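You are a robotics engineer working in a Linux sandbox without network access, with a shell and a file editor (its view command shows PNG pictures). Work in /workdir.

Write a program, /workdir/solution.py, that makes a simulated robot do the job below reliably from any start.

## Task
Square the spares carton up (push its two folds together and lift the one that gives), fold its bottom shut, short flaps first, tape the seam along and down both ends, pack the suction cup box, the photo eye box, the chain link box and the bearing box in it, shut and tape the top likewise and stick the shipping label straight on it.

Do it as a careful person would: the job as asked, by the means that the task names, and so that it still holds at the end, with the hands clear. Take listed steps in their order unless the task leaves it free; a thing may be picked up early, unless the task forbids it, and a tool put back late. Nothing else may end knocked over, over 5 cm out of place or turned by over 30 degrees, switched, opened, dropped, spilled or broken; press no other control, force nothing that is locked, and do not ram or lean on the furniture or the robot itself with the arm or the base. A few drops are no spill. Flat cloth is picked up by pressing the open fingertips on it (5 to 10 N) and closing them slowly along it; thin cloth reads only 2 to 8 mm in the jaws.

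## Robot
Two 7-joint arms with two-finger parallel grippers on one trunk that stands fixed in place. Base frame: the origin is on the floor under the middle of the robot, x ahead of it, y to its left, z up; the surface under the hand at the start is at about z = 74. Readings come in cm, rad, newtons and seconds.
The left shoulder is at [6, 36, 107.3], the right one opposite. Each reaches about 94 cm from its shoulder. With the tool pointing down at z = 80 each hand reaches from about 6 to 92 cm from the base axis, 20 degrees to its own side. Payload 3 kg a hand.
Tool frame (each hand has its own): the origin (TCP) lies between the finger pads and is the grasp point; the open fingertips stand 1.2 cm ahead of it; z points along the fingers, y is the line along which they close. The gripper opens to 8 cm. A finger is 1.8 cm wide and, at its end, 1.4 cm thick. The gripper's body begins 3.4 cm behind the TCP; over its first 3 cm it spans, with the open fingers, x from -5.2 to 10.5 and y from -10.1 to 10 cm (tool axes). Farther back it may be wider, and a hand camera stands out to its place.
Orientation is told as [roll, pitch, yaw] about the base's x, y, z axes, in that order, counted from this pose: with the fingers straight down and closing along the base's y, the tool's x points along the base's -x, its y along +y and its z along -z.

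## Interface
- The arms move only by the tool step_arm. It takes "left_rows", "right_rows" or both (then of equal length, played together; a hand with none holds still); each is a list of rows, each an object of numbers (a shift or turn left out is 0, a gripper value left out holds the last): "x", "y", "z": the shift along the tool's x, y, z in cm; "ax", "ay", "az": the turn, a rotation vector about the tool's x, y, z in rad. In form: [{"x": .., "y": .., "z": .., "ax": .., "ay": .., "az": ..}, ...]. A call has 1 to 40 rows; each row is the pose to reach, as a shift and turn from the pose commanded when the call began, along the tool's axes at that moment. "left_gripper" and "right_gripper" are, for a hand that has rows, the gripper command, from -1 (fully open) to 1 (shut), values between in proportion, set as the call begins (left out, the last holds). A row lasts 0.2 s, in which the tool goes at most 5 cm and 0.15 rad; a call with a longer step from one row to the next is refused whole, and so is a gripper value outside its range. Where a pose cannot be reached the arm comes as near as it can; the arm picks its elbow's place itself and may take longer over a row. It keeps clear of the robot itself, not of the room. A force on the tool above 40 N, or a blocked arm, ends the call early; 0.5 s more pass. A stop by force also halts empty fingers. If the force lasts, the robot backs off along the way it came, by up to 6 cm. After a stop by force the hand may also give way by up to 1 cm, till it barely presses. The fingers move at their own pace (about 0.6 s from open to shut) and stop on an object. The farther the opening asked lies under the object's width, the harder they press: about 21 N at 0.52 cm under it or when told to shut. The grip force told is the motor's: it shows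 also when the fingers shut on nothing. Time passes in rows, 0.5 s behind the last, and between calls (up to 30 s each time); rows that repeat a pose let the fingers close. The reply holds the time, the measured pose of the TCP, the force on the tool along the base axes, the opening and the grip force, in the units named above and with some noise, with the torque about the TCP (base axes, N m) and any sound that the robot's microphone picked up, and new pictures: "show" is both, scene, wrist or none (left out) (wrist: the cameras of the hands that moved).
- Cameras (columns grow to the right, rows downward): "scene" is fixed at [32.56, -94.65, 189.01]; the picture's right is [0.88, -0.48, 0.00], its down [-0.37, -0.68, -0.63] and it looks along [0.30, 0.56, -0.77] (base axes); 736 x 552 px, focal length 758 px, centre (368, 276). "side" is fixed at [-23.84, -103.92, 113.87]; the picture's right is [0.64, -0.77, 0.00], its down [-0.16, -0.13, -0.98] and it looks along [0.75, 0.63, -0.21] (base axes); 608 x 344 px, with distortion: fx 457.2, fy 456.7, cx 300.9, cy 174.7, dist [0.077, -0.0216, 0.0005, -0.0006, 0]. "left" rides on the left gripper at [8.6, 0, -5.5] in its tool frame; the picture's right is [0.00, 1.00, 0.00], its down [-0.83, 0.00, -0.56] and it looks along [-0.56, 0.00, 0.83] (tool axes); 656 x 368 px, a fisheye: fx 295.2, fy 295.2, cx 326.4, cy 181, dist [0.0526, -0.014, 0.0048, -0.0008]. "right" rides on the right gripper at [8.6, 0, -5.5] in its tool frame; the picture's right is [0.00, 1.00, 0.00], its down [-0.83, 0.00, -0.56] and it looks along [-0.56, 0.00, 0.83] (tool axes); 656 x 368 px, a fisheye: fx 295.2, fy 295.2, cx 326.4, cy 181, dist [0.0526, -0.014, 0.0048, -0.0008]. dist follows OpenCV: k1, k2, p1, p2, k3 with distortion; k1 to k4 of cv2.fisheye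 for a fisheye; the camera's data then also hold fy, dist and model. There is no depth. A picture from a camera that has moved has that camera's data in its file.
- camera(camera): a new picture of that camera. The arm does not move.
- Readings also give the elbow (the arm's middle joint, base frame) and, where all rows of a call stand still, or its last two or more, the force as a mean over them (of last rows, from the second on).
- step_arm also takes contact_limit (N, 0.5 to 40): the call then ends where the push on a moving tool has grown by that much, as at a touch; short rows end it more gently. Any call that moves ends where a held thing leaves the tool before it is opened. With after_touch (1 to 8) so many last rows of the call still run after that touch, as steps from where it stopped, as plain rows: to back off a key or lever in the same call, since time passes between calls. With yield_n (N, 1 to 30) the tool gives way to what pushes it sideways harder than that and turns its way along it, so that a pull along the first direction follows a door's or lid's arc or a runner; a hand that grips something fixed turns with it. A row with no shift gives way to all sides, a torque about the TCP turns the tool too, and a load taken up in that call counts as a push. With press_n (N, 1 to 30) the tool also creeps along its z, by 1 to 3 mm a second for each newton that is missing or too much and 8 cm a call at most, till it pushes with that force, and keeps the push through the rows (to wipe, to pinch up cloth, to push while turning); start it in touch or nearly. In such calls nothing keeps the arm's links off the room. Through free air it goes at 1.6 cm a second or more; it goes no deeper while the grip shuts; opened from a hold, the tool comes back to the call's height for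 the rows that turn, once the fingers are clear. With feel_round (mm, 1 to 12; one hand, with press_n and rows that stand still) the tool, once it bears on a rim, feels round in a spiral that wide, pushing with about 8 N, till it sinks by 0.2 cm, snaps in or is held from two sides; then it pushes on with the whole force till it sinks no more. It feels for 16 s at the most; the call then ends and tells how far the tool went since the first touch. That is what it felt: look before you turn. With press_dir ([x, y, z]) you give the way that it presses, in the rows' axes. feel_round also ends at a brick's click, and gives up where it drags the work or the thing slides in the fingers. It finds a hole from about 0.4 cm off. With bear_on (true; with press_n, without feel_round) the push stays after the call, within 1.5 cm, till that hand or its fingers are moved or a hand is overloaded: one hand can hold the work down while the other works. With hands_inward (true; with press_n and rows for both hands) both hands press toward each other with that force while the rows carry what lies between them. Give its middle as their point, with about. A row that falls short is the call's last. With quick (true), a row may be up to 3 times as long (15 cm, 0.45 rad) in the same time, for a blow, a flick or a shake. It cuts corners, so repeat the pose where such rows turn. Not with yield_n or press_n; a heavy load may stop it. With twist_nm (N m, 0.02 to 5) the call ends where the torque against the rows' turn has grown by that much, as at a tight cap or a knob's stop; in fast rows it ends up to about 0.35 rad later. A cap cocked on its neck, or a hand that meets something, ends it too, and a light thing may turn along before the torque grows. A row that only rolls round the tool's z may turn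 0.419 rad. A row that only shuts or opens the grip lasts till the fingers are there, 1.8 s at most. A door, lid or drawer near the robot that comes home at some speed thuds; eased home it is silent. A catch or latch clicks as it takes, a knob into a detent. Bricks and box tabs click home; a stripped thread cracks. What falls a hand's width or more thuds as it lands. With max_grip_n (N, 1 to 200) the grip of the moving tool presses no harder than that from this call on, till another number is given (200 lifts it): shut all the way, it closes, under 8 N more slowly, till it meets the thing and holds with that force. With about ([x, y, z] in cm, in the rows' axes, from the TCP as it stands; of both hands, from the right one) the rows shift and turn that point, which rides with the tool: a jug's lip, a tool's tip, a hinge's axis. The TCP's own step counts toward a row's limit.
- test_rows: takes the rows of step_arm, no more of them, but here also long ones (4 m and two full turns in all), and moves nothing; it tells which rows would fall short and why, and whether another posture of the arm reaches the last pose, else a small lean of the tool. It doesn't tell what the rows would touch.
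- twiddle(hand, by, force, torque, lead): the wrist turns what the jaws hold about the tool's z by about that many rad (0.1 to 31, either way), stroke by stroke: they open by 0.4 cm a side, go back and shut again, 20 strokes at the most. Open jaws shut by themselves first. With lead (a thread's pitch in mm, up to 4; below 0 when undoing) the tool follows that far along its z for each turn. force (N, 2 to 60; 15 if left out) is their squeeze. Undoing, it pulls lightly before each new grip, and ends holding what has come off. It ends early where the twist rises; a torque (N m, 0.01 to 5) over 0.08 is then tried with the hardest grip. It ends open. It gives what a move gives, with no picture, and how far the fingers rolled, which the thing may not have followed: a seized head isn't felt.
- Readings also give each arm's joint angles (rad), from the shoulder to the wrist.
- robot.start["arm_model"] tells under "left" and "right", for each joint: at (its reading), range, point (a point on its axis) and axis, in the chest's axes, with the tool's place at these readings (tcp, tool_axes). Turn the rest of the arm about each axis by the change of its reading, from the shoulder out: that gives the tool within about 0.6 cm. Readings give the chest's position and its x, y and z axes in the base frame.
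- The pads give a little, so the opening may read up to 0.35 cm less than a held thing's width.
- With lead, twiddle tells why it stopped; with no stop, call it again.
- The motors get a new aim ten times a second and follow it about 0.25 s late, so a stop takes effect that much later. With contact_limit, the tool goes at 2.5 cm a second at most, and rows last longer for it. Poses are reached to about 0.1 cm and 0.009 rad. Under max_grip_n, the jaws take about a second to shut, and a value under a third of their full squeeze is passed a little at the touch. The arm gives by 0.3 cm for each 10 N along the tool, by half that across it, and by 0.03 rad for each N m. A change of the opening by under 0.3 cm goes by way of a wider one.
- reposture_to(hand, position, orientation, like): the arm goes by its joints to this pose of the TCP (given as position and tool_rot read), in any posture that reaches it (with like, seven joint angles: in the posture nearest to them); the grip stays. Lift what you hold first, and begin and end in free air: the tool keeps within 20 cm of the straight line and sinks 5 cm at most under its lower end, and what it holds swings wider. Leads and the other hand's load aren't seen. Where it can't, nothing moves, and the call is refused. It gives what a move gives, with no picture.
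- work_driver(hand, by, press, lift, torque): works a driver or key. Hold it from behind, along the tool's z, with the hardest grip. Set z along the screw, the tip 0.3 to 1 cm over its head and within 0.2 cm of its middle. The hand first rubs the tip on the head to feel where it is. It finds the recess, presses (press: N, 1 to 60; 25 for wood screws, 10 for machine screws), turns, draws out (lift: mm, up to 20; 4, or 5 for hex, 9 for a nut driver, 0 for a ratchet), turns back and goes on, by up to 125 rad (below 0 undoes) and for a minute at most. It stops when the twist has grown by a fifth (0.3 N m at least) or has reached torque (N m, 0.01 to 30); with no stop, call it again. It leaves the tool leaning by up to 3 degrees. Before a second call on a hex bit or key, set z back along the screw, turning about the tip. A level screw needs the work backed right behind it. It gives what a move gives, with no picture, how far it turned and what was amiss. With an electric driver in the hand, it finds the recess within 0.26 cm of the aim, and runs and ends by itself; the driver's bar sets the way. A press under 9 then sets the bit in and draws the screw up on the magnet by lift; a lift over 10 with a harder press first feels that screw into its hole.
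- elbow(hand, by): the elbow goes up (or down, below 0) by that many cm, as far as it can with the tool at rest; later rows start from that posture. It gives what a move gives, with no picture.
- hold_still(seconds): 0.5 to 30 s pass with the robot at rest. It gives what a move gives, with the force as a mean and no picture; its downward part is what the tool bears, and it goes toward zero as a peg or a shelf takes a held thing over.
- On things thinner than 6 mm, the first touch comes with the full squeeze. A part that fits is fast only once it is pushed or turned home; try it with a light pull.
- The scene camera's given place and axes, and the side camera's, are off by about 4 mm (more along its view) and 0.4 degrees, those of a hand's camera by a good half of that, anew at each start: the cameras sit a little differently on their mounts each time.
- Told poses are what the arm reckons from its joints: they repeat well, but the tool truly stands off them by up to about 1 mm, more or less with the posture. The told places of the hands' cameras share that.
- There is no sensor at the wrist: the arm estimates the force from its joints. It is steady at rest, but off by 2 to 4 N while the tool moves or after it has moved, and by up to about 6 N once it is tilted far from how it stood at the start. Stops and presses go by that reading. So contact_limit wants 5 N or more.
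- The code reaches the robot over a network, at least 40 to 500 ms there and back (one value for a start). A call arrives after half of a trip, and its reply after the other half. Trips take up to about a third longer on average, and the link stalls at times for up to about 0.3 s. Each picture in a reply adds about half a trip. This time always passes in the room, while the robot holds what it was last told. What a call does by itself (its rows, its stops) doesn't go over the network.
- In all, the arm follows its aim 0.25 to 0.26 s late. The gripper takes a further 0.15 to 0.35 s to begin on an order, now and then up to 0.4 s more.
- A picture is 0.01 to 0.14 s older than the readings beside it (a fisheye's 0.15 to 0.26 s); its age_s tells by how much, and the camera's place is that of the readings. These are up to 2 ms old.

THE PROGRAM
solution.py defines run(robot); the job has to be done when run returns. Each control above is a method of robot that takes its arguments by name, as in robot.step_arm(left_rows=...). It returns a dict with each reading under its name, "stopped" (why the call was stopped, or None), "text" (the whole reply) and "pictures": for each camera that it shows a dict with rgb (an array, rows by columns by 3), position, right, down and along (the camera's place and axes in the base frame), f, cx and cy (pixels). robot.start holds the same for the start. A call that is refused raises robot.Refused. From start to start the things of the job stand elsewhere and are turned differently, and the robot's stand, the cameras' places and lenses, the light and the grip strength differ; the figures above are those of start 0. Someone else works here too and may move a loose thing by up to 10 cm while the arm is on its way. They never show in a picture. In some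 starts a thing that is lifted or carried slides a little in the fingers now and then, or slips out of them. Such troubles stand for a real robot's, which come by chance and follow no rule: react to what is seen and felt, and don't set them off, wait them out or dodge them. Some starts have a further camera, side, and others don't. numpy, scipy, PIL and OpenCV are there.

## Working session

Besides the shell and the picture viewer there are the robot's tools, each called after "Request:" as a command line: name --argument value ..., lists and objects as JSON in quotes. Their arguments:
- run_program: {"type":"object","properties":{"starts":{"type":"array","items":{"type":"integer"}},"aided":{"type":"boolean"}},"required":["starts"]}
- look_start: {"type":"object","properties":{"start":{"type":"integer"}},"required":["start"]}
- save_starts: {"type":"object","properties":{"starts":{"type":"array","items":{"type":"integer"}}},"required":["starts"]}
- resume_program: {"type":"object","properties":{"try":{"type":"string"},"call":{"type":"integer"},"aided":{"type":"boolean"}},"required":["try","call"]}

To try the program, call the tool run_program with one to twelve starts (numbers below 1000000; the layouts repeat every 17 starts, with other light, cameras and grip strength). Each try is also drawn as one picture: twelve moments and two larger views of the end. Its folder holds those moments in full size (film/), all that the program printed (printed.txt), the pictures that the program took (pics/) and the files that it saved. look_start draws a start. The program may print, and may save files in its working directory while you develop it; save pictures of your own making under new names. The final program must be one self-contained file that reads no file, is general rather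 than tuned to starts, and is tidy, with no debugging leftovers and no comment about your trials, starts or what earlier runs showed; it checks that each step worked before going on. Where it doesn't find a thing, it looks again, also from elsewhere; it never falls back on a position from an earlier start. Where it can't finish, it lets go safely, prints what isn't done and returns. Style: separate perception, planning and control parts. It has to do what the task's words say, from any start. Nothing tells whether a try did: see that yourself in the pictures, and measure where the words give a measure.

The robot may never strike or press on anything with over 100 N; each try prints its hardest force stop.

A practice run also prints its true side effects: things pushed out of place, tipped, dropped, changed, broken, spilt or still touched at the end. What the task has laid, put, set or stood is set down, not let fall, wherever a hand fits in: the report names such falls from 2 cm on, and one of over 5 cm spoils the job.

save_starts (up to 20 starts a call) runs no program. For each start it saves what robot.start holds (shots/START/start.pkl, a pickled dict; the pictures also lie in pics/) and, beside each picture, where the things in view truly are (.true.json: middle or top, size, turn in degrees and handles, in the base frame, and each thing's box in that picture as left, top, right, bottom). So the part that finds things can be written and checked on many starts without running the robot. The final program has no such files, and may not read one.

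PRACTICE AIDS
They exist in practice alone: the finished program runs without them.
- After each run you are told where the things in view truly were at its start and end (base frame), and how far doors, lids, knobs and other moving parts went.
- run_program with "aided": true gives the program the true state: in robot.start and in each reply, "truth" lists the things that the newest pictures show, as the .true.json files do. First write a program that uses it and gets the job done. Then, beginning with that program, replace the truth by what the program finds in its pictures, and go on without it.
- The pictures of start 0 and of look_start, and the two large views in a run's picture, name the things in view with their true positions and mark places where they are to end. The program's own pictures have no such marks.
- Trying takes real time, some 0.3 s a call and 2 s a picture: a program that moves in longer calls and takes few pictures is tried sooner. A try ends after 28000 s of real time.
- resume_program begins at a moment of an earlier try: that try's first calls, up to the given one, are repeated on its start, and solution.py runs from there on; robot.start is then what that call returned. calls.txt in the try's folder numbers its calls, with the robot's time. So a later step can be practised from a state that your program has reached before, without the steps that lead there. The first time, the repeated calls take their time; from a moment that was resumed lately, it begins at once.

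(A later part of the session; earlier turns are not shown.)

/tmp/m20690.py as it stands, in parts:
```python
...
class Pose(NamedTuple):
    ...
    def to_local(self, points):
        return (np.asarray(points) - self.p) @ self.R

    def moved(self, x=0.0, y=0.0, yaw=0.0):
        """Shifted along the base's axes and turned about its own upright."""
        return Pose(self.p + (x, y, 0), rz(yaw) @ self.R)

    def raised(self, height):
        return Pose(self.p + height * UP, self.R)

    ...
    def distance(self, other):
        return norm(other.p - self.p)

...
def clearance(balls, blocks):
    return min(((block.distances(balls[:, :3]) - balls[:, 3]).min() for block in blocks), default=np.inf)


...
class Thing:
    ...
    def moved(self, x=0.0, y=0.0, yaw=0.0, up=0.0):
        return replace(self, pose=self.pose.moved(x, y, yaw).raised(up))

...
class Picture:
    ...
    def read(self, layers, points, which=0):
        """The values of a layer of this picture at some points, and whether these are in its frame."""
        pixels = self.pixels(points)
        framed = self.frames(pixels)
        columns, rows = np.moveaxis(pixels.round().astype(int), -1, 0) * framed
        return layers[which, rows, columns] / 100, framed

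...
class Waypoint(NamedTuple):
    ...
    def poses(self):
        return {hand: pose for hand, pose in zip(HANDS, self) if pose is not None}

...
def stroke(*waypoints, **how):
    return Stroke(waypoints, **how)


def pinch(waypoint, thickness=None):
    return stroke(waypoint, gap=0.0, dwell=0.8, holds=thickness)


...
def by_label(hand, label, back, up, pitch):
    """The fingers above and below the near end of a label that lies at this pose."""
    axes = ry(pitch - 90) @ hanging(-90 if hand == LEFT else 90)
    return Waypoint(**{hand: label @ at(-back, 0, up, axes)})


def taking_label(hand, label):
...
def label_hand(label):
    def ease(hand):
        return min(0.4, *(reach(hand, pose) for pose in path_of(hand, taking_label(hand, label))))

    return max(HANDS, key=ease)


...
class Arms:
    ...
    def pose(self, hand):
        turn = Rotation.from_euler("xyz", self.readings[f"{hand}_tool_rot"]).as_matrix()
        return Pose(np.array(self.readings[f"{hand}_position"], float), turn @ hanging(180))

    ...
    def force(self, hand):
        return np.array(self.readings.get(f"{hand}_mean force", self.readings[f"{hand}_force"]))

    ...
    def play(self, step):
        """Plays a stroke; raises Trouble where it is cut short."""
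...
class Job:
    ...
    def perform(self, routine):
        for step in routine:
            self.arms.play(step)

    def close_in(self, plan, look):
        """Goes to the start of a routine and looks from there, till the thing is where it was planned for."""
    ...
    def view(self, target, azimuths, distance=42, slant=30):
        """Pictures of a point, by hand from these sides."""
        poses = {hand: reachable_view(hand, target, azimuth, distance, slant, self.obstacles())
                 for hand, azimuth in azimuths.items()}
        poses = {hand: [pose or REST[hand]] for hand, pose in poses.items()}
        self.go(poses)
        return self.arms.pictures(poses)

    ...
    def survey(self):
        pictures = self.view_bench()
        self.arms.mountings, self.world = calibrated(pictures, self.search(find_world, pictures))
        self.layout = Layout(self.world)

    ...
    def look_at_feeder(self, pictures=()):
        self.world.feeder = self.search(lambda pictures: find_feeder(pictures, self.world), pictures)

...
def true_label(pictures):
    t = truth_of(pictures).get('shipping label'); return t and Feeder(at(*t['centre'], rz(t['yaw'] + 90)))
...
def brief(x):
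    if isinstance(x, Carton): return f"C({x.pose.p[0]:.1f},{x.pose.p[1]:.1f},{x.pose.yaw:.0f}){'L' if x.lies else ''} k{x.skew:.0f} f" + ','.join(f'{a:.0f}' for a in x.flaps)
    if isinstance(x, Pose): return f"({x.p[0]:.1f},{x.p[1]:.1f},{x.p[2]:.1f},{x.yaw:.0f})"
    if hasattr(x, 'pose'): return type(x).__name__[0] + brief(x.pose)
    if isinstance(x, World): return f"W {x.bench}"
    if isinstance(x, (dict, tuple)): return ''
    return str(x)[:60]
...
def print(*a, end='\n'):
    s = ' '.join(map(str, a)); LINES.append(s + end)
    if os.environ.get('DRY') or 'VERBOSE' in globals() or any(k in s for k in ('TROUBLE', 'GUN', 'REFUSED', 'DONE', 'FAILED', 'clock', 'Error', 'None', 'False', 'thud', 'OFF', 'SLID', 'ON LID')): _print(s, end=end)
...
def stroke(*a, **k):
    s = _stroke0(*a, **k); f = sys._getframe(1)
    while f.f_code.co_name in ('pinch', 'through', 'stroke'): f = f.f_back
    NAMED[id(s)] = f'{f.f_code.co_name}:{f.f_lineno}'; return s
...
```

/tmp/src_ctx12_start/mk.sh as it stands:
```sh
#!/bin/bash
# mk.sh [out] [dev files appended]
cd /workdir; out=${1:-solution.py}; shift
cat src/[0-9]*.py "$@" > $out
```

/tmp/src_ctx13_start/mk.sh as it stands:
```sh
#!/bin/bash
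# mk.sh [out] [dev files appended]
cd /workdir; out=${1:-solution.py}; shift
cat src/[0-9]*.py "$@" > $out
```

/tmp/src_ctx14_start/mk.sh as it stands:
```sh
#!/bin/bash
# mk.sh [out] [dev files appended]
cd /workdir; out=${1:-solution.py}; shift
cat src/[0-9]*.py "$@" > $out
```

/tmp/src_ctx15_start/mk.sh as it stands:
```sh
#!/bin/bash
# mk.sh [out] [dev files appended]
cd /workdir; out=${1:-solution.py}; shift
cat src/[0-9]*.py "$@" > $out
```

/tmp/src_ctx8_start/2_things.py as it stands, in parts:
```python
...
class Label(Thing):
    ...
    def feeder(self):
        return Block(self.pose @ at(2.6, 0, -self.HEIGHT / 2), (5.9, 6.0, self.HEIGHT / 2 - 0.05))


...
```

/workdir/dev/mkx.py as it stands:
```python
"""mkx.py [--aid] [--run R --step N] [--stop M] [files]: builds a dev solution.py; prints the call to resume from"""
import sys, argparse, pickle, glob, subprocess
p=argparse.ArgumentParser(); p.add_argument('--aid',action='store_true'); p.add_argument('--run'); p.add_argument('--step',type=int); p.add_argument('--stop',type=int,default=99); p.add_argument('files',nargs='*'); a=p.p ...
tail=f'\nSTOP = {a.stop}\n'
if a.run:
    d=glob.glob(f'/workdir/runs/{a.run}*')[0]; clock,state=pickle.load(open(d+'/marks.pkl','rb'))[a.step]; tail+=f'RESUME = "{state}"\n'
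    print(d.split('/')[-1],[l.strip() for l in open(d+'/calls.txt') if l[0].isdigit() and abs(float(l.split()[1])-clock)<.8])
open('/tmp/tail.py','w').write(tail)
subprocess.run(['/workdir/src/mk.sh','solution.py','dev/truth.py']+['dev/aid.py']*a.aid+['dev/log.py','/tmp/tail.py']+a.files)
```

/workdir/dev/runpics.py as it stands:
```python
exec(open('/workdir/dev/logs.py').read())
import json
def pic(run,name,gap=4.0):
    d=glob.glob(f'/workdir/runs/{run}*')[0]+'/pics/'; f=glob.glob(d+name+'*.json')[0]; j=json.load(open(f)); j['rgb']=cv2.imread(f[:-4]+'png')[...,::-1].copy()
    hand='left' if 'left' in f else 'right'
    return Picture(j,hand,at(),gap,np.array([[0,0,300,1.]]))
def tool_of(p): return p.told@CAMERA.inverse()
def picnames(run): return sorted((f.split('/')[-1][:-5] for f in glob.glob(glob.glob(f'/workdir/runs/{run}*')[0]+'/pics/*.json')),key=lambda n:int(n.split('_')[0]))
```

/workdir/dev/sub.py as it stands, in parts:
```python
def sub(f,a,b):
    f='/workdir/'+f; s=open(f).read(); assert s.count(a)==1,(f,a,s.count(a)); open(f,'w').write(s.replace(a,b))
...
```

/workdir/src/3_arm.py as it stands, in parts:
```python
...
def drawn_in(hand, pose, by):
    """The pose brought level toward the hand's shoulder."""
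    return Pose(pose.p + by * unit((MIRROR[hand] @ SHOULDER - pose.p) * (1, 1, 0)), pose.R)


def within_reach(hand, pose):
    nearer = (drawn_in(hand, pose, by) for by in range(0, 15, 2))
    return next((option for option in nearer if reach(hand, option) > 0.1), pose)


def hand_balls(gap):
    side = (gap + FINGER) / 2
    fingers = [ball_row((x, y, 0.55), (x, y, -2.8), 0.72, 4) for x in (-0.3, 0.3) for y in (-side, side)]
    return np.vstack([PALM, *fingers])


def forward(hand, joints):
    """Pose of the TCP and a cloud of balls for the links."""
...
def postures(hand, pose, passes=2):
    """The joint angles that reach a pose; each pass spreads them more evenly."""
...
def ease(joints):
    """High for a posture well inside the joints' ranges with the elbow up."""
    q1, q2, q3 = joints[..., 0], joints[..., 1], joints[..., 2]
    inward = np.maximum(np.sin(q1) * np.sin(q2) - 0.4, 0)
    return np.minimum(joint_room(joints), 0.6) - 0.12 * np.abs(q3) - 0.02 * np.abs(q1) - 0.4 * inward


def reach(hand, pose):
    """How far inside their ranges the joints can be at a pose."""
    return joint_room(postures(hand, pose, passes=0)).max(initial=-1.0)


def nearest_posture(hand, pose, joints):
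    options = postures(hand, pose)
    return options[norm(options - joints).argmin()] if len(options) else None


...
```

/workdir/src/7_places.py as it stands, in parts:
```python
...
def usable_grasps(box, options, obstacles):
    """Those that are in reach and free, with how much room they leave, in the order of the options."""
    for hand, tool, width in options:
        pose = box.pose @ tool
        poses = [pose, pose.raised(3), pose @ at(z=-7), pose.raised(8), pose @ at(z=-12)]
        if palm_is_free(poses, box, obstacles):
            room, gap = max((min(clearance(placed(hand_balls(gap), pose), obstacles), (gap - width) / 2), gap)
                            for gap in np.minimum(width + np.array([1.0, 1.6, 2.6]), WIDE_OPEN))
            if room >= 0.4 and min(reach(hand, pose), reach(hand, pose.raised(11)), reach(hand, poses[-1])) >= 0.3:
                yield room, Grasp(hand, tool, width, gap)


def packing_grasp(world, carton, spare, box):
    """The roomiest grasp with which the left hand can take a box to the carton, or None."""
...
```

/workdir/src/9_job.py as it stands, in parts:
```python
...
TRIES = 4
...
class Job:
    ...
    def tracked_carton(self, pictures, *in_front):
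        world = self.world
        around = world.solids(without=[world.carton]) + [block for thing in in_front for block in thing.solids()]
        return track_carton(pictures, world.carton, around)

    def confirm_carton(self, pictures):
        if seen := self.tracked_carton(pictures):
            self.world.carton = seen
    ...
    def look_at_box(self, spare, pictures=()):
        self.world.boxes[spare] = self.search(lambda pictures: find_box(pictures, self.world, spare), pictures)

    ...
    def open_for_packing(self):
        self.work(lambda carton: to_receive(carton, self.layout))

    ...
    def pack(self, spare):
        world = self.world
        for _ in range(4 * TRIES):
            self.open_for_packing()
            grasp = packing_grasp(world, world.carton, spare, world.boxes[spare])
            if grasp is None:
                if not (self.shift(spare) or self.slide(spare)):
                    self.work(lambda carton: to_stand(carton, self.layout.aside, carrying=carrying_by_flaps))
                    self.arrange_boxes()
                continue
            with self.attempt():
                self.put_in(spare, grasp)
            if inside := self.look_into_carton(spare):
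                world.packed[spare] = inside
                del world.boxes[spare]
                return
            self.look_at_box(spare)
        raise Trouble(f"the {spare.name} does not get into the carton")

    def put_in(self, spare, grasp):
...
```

```bash
cd /workdir && export OMP_NUM_THREADS=1; python3 - <<'E'
exec(open('dev/sub.py').read())
sub('src/3_arm.py','''def nearest_posture(''','''def within_reach(hand, pose):
    nearer = (drawn_in(hand, pose, by) for by in range(0, 15, 2))
    return next((option for option in nearer if reach(hand, option) > 0.1), pose)


def likely_links(hand, pose):
    """Balls for the links in the easiest posture at a pose that is in reach."""
    options = postures(hand, pose, passes=0)
    return forward(hand, options[ease(options).argmax()])[1]


def nearest_posture(''')
sub('src/3_arm.py','''def within_reach(hand, pose):
    nearer = (drawn_in(hand, pose, by) for by in range(0, 15, 2))
    return next((option for option in nearer if reach(hand, option) > 0.1), pose)


def hand_balls''','def hand_balls')
sub('src/7_places.py','''            if room >= 0.4 and min(reach(hand, pose), reach(hand, pose.raised(11)), reach(hand, poses[-1])) >= 0.3:
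''','''            if (room >= 0.4 and min(reach(hand, pose), reach(hand, pose.raised(11)), reach(hand, poses[-1])) >= 0.3
                    and clearance(likely_links(hand, pose), obstacles) > 0.3):
''')
sub('src/9_job.py','''        world = self.world
        for _ in range(4 * TRIES):
            self.open_for_packing()
            grasp = packing_grasp(world, world.carton, spare, world.boxes[spare])
            if grasp is None:
''','''        """A box that cannot be taken where it lies is first moved."""
        world, misses = self.world, 0
        for _ in range(4 * TRIES):
            self.open_for_packing()
            box = world.boxes[spare]
            grasp = packing_grasp(world, world.carton, spare, box)
            if grasp is None or misses > 1:
                misses = 0
''')
sub('src/9_job.py','''            self.look_at_box(spare)
        raise''','''            self.look_at_box(spare)
            misses = misses + 1 if world.boxes[spare].pose.distance(box.pose) < 1 else 0
        raise''')
exec(open('/workdir/dev/runpics.py').read())
for r in ('063_start116','063_start120'):
    print(r,' '.join(f"{n[:n.index('_')+2]}{np.round(tool_of(pic(r,n)).p).astype(int).tolist()}".replace(' ','') for n in picnames(r)[-26:]))
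E
for r in 116 120; do tail -110 runs/063_start$r/calls.txt | awk '{printf "%s:%s ", $1, substr($3,1,1)}' ; echo; done
```

```text
063_start116 759_l[48,-8,110] 760_r[67,-26,110] 766_l[52,-3,97] 767_r[72,-22,97] 777_l[53,-8,110] 778_r[66,-30,110] 783_r[75,-52,105] 788_r[71,-71,105] 810_l[45,-37,111] 816_l[61,-13,102] 900_l[53,-7,110] 901_r[66,-30,110] 906_r[77,-59,107] 910_r[68,-71,105] 916_l[58,-4,97] 917_r[72,-28,97] 927_l[55,-23,110] 928_r[59,-49,110] 932_l[67,-6,103] 939_l[60,-4,93] 952_r[66,-32,107] 958_l[67,-6,103] 965_l[60,-4,92] 981_r[68,-42,110] 994_r[66,-32,107] 1012_r[66,-33,107]
063_start120 775_l[62,-13,102] 853_l[54,-7,110] 854_r[67,-30,110] 859_r[72,-55,107] 863_r[71,-63,107] 867_r[75,-57,107] 871_r[74,-65,107] 891_l[54,-8,110] 892_r[67,-30,110] 897_r[71,-49,107] 901_r[69,-56,107] 907_l[59,-4,97] 908_r[73,-28,97] 919_l[55,-23,110] 920_r[59,-49,110] 923_l[75,0,103] 930_l[68,3,92] 943_r[66,-32,107] 949_l[75,0,103] 956_l[68,3,92] 970_r[66,-33,107] 976_l[75,0,103] 983_l[68,3,93] 998_r[68,-42,110] 1011_r[66,-32,107] 1030_r[66,-32,107]
838:s 839:s 840:s 841:s 842:s 843:s 844:s 845:s 846:s 847:s 848:s 849:s 850:s 851:s 852:s 853:s 854:s 855:s 856:s 857:s 858:s 859:s 860:s 861:s 862:s 863:s 864:s 865:s 866:s 867:s 868:s 869:s 870:s 871:s 872:s 873:s 874:s 875:s 876:s 877:s 878:s 879:s 880:s 881:s 882:s 883:s 884:s 885:s 886:s 887:s 888:s 889:s 890:s 891:s 892:s 893:s 894:s 895:s 896:s 897:s 898:s 899:s 900:s 901:s 902:s 903:s 904:s 905:s 906:s 907:s 908:s 909:s 910:s 911:s 912:s 913:s 914:s 915:s 916:s 917:s 918:s 919:s 920:s 921:s 922:s 923:s 924:s 925:s 926:s 927:s 928:s 929:s 930:s 931:s 932:s 933:s 934:s 935:s 936:s 937:s 938:s 939:s 940:s 941:s 942:s 943:s 944:s 945:s 946:s 947:s 
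855:s 856:s 857:s 858:s 859:s 860:s 861:s 862:s 863:s 864:s 865:s 866:s 867:s 868:s 869:s 870:s 871:s 872:s 873:s 874:s 875:s 876:s 877:s 878:s 879:s 880:s 881:s 882:s 883:s 884:s 885:s 886:s 887:s 888:s 889:s 890:s 891:s 892:s 893:s 894:s 895:s 896:s 897:s 898:s 899:s 900:s 901:s 902:s 903:s 904:s 905:s 906:s 907:s 908:s 909:s 910:s 911:s 912:s 913:s 914:s 915:s 916:s 917:s 918:s 919:s 920:s 921:s 922:s 923:s 924:s 925:s 926:s 927:s 928:s 929:s 930:s 931:s 932:s 933:s 934:s 935:s 936:s 937:s 938:s 939:s 940:s 941:s 942:s 943:s 944:s 945:s 946:s 947:s 948:s 949:s 950:s 951:s 952:s 953:s 954:s 955:s 956:s 957:s 958:s 959:s 960:s 961:s 962:s 963:s 964:s 
```

```bash
cd /workdir && for r in 116 120; do tail -108 runs/063_start$r/calls.txt | awk '{if (NR>1) printf "%s%.1f ", (substr($4,1,1)=="c"? "["$1"]c":substr($4,1,1)), $2-t; t=$2}' ; echo; echo; done; grep -n "class Label" -A48 src/2_things.py
```

```text
h1.4 [842]c0.4 r2.7 r3.0 h1.5 [846]c0.4 r18.7 r1.9 r1.9 s1.3 h1.5 [852]c0.4 [853]c0.6 s3.8 s6.7 s1.9 s3.7 s2.4 s2.3 r2.2 r2.1 h1.4 [863]c0.4 [864]c0.7 r4.7 h1.5 [867]c0.5 r4.2 r2.1 r2.2 r2.2 s1.8 h1.5 [874]c0.5 s3.3 s2.1 s3.6 s1.6 s1.8 s3.3 s4.7 s2.2 s1.7 s2.1 r2.0 h1.4 [887]c0.5 r4.1 r2.3 r2.3 r2.3 h1.4 [893]c0.5 r4.2 r2.3 r2.3 r2.2 s1.5 h1.5 [900]c0.4 s3.6 s2.1 s3.4 s2.3 s3.8 s2.9 r2.0 r2.0 r3.1 r2.9 r2.4 r2.3 s1.2 h1.4 [915]c0.4 s2.7 s2.1 s3.4 s5.1 s2.6 s1.8 s4.1 s2.3 s1.2 s2.1 r2.2 h1.4 [928]c0.4 r4.0 r2.4 r2.2 s1.2 s1.1 s3.3 s2.6 s1.2 s2.1 s2.5 s1.3 s2.8 s2.5 s1.2 s2.1 r2.2 h1.4 [946]c0.4 r4.2 

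[858]c0.3 r4.8 r2.0 r2.0 r1.9 s1.7 h1.3 [865]c0.3 s3.5 s2.0 s3.3 s1.5 s1.6 s3.2 s4.4 s2.1 s1.6 s2.0 r1.9 h1.3 [878]c0.4 r4.1 r2.1 r2.1 r2.2 h1.3 [884]c0.3 r4.3 r2.0 r2.0 r2.0 s1.4 h1.3 [891]c0.3 s3.5 s2.1 s3.2 s1.5 s1.6 s3.2 s4.4 s2.1 s1.6 s2.0 s1.0 h1.4 [904]c0.3 r3.8 r2.1 r2.2 r2.1 h1.3 [910]c0.3 r4.2 r2.0 r1.9 r2.0 s1.3 h1.3 [917]c0.3 s3.4 s2.0 s3.2 s2.2 s3.6 s2.9 r1.9 r1.8 r3.7 r3.0 r2.3 r2.1 s1.0 h1.3 [932]c0.4 s2.5 s2.0 s3.4 s5.1 s2.4 s1.6 s3.8 s2.3 s1.0 s2.0 r2.0 h1.3 [945]c0.4 r4.7 r2.1 r2.0 s1.0 s1.1 s3.2 s2.4 s1.0 s2.1 s2.4 s1.0 s2.6 s2.5 s1.0 s2.0 r1.9 h1.4 [963]c0.3 r3.7 

227:class Label(Thing):
228-    """Its x runs from the end that stands out of the feeder to the other."""
229-    HALF = (5.7, 3.8, 0.02)
230-
231-    def blocks(self):
232-        return [Block(self.pose, self.HALF)]
233-
234-    def paintwork(self):
235-        return {WHITE: Block(self.pose @ at(z=0.03), (5.2, 3.3, 0)).edges().mean(1)}
236-
237-
238-@dataclass(frozen=True)
239-class Feeder(Thing):
240-    """Told by the pose of the label that it offers."""
241-    HEIGHT = 7.5
242-
243-    def blocks(self):
244-        return [Block(self.pose @ at(3.0, 0, -3.85), (5.4, 5.9, 3.65)), *Label(self.pose).blocks()]
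245-
246-    def paintwork(self):
247-        beside = np.vstack([np.linspace((-1.5, y, 0), (7.5, y, 0), 10) for y in (-4.9, 4.9)])
248-        return {**Label(self.pose).paintwork(), BLACK: self.pose.to_base(beside)}
249-
250-
251-class Bench(NamedTuple):
252-    front: float
253-    left: float
254-
255-    def block(self):
256-        return Block(at(self.front + 50, self.left - 100, BENCH_Z - 5), (50, 100, 5))
257-
258-    def to_edge(self, points):
259-        return np.minimum(points[..., 0] - self.front, self.left - points[..., 1])
260-
261-    def well_over(self, pose):
262-        return pose.moved(max(0, self.front + 14 - pose.p[0]), min(0, self.left - 14 - pose.p[1]))
263-
264-    def grid(self, height):
265-        x, y = np.mgrid[self.front:self.front + 50:0.5, self.left - 140:self.left:0.5]
266-        return np.dstack([x, y, np.full(x.shape, BENCH_Z + height)])
267-
268-
269-@dataclass
270-class World:
271-    """Where the things were seen last."""
272-    bench: Bench
273-    carton: Carton = None
274-    gun: Gun = None
275-    feeder: Feeder = None
```

```bash
cd /workdir && cat > dev/x_label.py <<'E'

def experiment(job):
    job.survey(); arms = job.arms; hand = label_hand(job.world.feeder)
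    from_above = job.view(job.world.feeder.pose.p, {hand: 180}, 32, 25); job.look_at_feeder(from_above)
    routine = job.close_in(lambda: taking_label(hand, job.world.feeder), lambda pictures: job.look_at_feeder(from_above + pictures))
    f = job.world.feeder; _print(hand, brief(f), f.pose.to_local(true_label(from_above).pose.p).round(2))
    job.perform(routine[:3])
    for back, up in ((5.0, 1.5), (5.0, 1.8), (5.0, 1.3), (5.1, 1.15)):
        w = by_label(hand, f.pose, back, up, 27); arms.play(stroke(w, speed=2, dwell=0.6)); f0 = arms.force(hand)
        try: arms.play(pinch(w))
        except Trouble: _print('STOP')
        _print(back, up, (arms.force(hand) - f0).round(), arms.readings[hand + '_grasp_force'], end='; ')
        arms.play(stroke(w, gap=2.0, dwell=0.8))
E
python3 dev/mkx.py dev/x_label.py
```

```text
(no output)
```

Request:
run_program --starts '[116,120]' --aided true

```text
start 116: the program ran to its end; ended at 146 s after 60 calls; force stops 0; side effects: spares label is still touched; picture: runs/070_start116/film.png
truly, at the start (base frame, cm): spares carton middle [69.1, -33.9, 74.2], turned -76.0 degrees; suction cup box middle [72.3, 6.8, 75.8], turned 14.0 degrees; spares carton inside top [64.8, -35.0, 81.8], turned -76.0 degrees; photo eye box middle [66.6, -3.7, 75.5], turned -66.0 degrees; chain link box middle [65.8, 14.9, 75.3], turned 3.0 degrees; bearing box middle [68.0, -14.0, 75.7], turned -126.0 degrees; shipping label middle [77.9, -5.8, 81.5], turned -94.0 degrees; label feeder middle [80.5, -6.0, 77.7], turned -94.0 degrees; spares carton front bottom flap middle [60.5, -36.1, 74.2], turned to 0.0 degrees (shut 90.0, open 0.0); spares carton back bottom flap middle [64.2, -50.6, 75.1], turned to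 0.0 degrees (shut 90.0, open 0.0); spares carton left bottom flap middle [60.0, -32.6, 74.8], turned to 0.0 degrees (shut 90.0, open 0.0); spares carton right bottom flap middle [65.5, -53.9, 74.4], turned to -0.0 degrees (shut 90.0, open 0.0); spares carton back wall middle [72.8, -48.4, 75.1], turned to 178.0 degrees (shut 90.0, open 0.0); spares carton left wall middle [68.2, -30.5, 74.8], turned to 2.0 degrees (shut 90.0, open 0.0); spares carton right wall middle [73.7, -51.8, 74.4], turned to 2.0 degrees (shut 90.0, open 0.0); spares carton left top flap middle [76.4, -28.4, 74.8], turned to 0.0 degrees (shut 90.0, open 0.0)
truly, at the end (base frame, cm): spares carton middle [69.1, -33.9, 74.2], turned -76.0 degrees; suction cup box middle [72.3, 6.8, 75.8], turned 14.0 degrees; spares carton inside top [64.8, -35.0, 81.8], turned -76.0 degrees; photo eye box middle [68.8, -3.4, 75.5], turned -70.0 degrees; chain link box middle [65.8, 14.9, 75.3], turned 3.0 degrees; bearing box middle [68.0, -14.0, 75.7], turned -126.0 degrees; shipping label middle [77.6, -5.8, 81.9], turned -94.0 degrees; label feeder middle [80.3, -5.9, 77.7], turned -94.0 degrees; spares carton left top flap middle [76.4, -28.4, 74.8], turned to 0.0 degrees (shut 90.0, open 0.0); spares carton left wall middle [68.2, -30.5, 74.8], turned to 2.0 degrees (shut 90.0, open 0.0); spares carton front top flap middle [77.7, -31.7, 74.2], turned to 0.0 degrees (shut 90.0, open 0.0); spares carton left bottom flap middle [60.0, -32.6, 74.8], turned to 0.0 degrees (shut 90.0, open 0.0); spares carton front bottom flap middle [60.5, -36.1, 74.2], turned to 0.0 degrees (shut 90.0, open 0.0); spares carton back bottom flap middle [64.2, -50.6, 75.1], turned to 0.0 degrees (shut 90.0, open 0.0); spares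 carton right bottom flap middle [65.5, -53.9, 74.4], turned to -0.0 degrees (shut 90.0, open 0.0); leaflet middle [103.0, -29.7, 87.3], turned -75.0 degrees
truly, parts that move: spares carton front bottom flap turns from 90 (shut) to 0 (open) degrees: 0 at the start, 0 to 0 on the way, 0 at the end; spares carton back bottom flap turns from 90 (shut) to 0 (open) degrees: 0 at the start, 0 to 0 on the way, 0 at the end; spares carton left bottom flap turns from 90 (shut) to 0 (open) degrees: 0 at the start, 0 to 0 on the way, 0 at the end; spares carton right bottom flap turns from 90 (shut) to 0 (open) degrees: -0 at the start, -0 to -0 on the way, -0 at the end; spares carton back wall turns from 90 (shut) to 0 (open) degrees: 178 at the start, 178 to 178 on the way, 178 at the end; spares carton left wall turns from 90 (shut) to 0 (open) degrees: 2 at the start, 2 to 2 on the way, 2 at the end; spares carton right wall turns from 90 (shut) to 0 (open) degrees: 2 at the start, 2 to 2 on the way, 2 at the end; spares carton left top flap turns from 90 (shut) to 0 (open) degrees: 0 at the start, 0 to 0 on the way, 0 at the end
left F(78.0,-5.8,81.5,-4) [-0.06 -0.05  0.  ]
5.0 1.5 [ 1. -0.  1.] 38.7; 5.0 1.8 [-0. -1.  1.] 37.5; 5.0 1.3 [-0.  1.  4.] 37.8; 5.1 1.15 [-1.  0.  3.] 37.2; clock 146 calls 60 pics 9 real 240 cpu 63 MB 318

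start 120: the program ran to its end; ended at 136 s after 58 calls; force stops 0; side effects: spares label is still touched; picture: runs/070_start120/film.png
truly, at the start (base frame, cm): spares carton middle [67.5, -17.2, 74.2], turned -92.0 degrees; suction cup box middle [62.2, 8.7, 75.8], turned 61.0 degrees; spares carton inside top [63.1, -17.1, 81.8], turned -92.0 degrees; photo eye box middle [61.5, 30.3, 75.5], turned 2.0 degrees; chain link box middle [71.8, 13.5, 75.3], turned -84.0 degrees; bearing box middle [72.2, 24.8, 75.7], turned -92.0 degrees; shipping label middle [85.3, 0.4, 81.5], turned -98.0 degrees; spares carton back bottom flap middle [58.1, -31.9, 75.1], turned to 0.0 degrees (shut 90.0, open 0.0); spares carton back wall middle [67.0, -32.2, 75.1], turned to 178.0 degrees (shut 90.0, open 0.0); spares carton right bottom flap middle [58.4, -35.4, 74.4], turned to -0.0 degrees (shut 90.0, open 0.0); spares carton right wall middle [66.8, -35.7, 74.4], turned to 2.0 degrees (shut 90.0, open 0.0); spares carton back top flap middle [75.8, -32.5, 75.1], turned to 0.0 degrees (shut 90.0, open 0.0); spares carton front bottom flap middle [58.6, -16.9, 74.2], turned to 0.0 degrees (shut 90.0, open 0.0); spares carton right top flap middle [75.3, -36.0, 74.4], turned to -0.0 degrees (shut 90.0, open 0.0); spares carton left bottom flap middle [59.1, -13.4, 74.8], turned to 0.0 degrees (shut 90.0, open 0.0); spares carton left wall middle [67.6, -13.7, 74.8], turned to 2.0 degrees (shut 90.0, open 0.0)
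truly, at the end (base frame, cm): spares carton middle [67.5, -17.2, 74.2], turned -92.0 degrees; suction cup box middle [62.2, 8.7, 75.8], turned 61.0 degrees; spares carton inside top [63.1, -17.1, 81.8], turned -92.0 degrees; photo eye box middle [61.5, 30.3, 75.5], turned 2.0 degrees; chain link box middle [71.8, 13.5, 75.3], turned -84.0 degrees; bearing box middle [72.2, 24.8, 75.7], turned -92.0 degrees; shipping label middle [85.3, 0.3, 81.9], turned -98.0 degrees; label feeder middle [87.9, 0.0, 77.7], turned -98.0 degrees; spares carton left top flap middle [76.1, -14.0, 74.8], turned to 0.0 degrees (shut 90.0, open 0.0); spares carton front top flap middle [76.4, -17.5, 74.2], turned to 0.0 degrees (shut 90.0, open 0.0); spares carton left wall middle [67.6, -13.7, 74.8], turned to 2.0 degrees (shut 90.0, open 0.0); spares carton left bottom flap middle [59.1, -13.4, 74.8], turned to 0.0 degrees (shut 90.0, open 0.0); spares carton front bottom flap middle [58.6, -16.9, 74.2], turned to 0.0 degrees (shut 90.0, open 0.0); leaflet middle [108.9, -14.5, 87.3], turned -83.0 degrees; spares carton back top flap middle [75.8, -32.5, 75.1], turned to 0.0 degrees (shut 90.0, open 0.0); spares carton back wall middle [67.0, -32.2, 75.1], turned to 178.0 degrees (shut 90.0, open 0.0)
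truly, parts that move: spares carton back bottom flap turns from 90 (shut) to 0 (open) degrees: 0 at the start, 0 to 0 on the way, 0 at the end; spares carton back wall turns from 90 (shut) to 0 (open) degrees: 178 at the start, 178 to 178 on the way, 178 at the end; spares carton right bottom flap turns from 90 (shut) to 0 (open) degrees: -0 at the start, -0 to -0 on the way, -0 at the end; spares carton right wall turns from 90 (shut) to 0 (open) degrees: 2 at the start, 2 to 2 on the way, 2 at the end; spares carton back top flap turns from 90 (shut) to 0 (open) degrees: 0 at the start, 0 to 0 on the way, 0 at the end; spares carton front bottom flap turns from 90 (shut) to 0 (open) degrees: 0 at the start, 0 to 0 on the way, 0 at the end; spares carton right top flap turns from 90 (shut) to 0 (open) degrees: -0 at the start, -0 to -0 on the way, -0 at the end; spares carton left bottom flap turns from 90 (shut) to 0 (open) degrees: 0 at the start, 0 to 0 on the way, 0 at the end
left F(85.4,0.4,81.5,-8) [-0.14 -0.05  0.  ]
5.0 1.5 [0. 0. 1.] 41.3; 5.0 1.8 [ 1. -0.  0.] 42.0; 5.0 1.3 [-0.  0.  1.] 42.4; 5.1 1.15 [ 1. -0.  3.] 41.5; clock 136 calls 58 pics 9 real 212 cpu 47 MB 315
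```

```bash
cd /workdir && grep -n "5.1, 1.15\|6.1, 2.65" src/*.py && grep -n "def taking_label" -A45 src/6_routines.py
```

```text
src/6_routines.py:431:            stroke(tool(5.4, 0.5, 33), tool(5.1, 1.15, 27), speed=2),
src/6_routines.py:432:            pinch(tool(5.1, 1.15, 27)),
src/6_routines.py:433:            stroke(tool(6.1, 2.65, 27), tool(10.1, 5.15, 27), speed=2.5),
425:def taking_label(hand, label):
426-    def tool(back, up, pitch):
427-        return by_label(hand, label.pose, back, up, pitch)
428-
429-    return [stroke(tool(18, 11, 33), gap=2.0),
430-            stroke(tool(9, 1.2, 33)),
431-            stroke(tool(5.4, 0.5, 33), tool(5.1, 1.15, 27), speed=2),
432-            pinch(tool(5.1, 1.15, 27)),
433-            stroke(tool(6.1, 2.65, 27), tool(10.1, 5.15, 27), speed=2.5),
434-            stroke(tool(15, 16, 27), speed=6)]
435-
436-
437-def label_place(carton, hand=LEFT):
438-    """On the lid beside the seam, turned as that hand lays it."""
439-    return carton.pose @ at(3.4, 0, LID, rz(-90 if hand == LEFT else 90))
440-
441-
442-def on_label(hand, place, along, up, lean):
443-    return Waypoint(**{hand: touching(place, (along, 0, up), hanging(0, -lean), CAMERA_TIP)})
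444-
445-
446-def dab(hand, place, along, lean=15):
447-    over, near, on = (on_label(hand, place, along, up, lean) for up in (2, 0.3, 0))
448-    return [stroke(over, near, gap=3.0, speed=6), stroke(on, press=-9 * UP, dwell=1.4), stroke(over)]
449-
450-
451-LABEL_PINCH = at(-5, 0, 13, ry(45))     # where the label hangs from the fingers, as seen from its place
452-
453-
454-def laying_label(hand, place, askew=at()):
455-    """The other hand pins the label down while the fingers come off its glue."""
456-    def tool(back, up, pitch):
457-        return by_label(hand, place @ askew.inverse(), back, up, pitch)
458-
459-    *pinning, lifting = dab(OTHER[hand], place, 3.4, lean=28)
460-    return [stroke(tool(5, 13, 35)._replace(**on_label(OTHER[hand], place, 9, 24, 6).poses())),
461-            stroke(tool(4.4, 8, 40), speed=5),
462-            stroke(tool(4.4, 5, 45), tool(4.4, 2.3, 47), speed=2.5),
463-            *pinning,
464-            stroke(tool(4.6, 2.6, 47), gap=1.2, dwell=0.6),
465-            stroke(tool(9, 2.8, 47), speed=1.5),
466-            stroke(tool(12, 12, 47), speed=8),
467-            lifting,
468-            stroke(on_label(OTHER[hand], place, 9, 14, 15))]
469-
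470-
```

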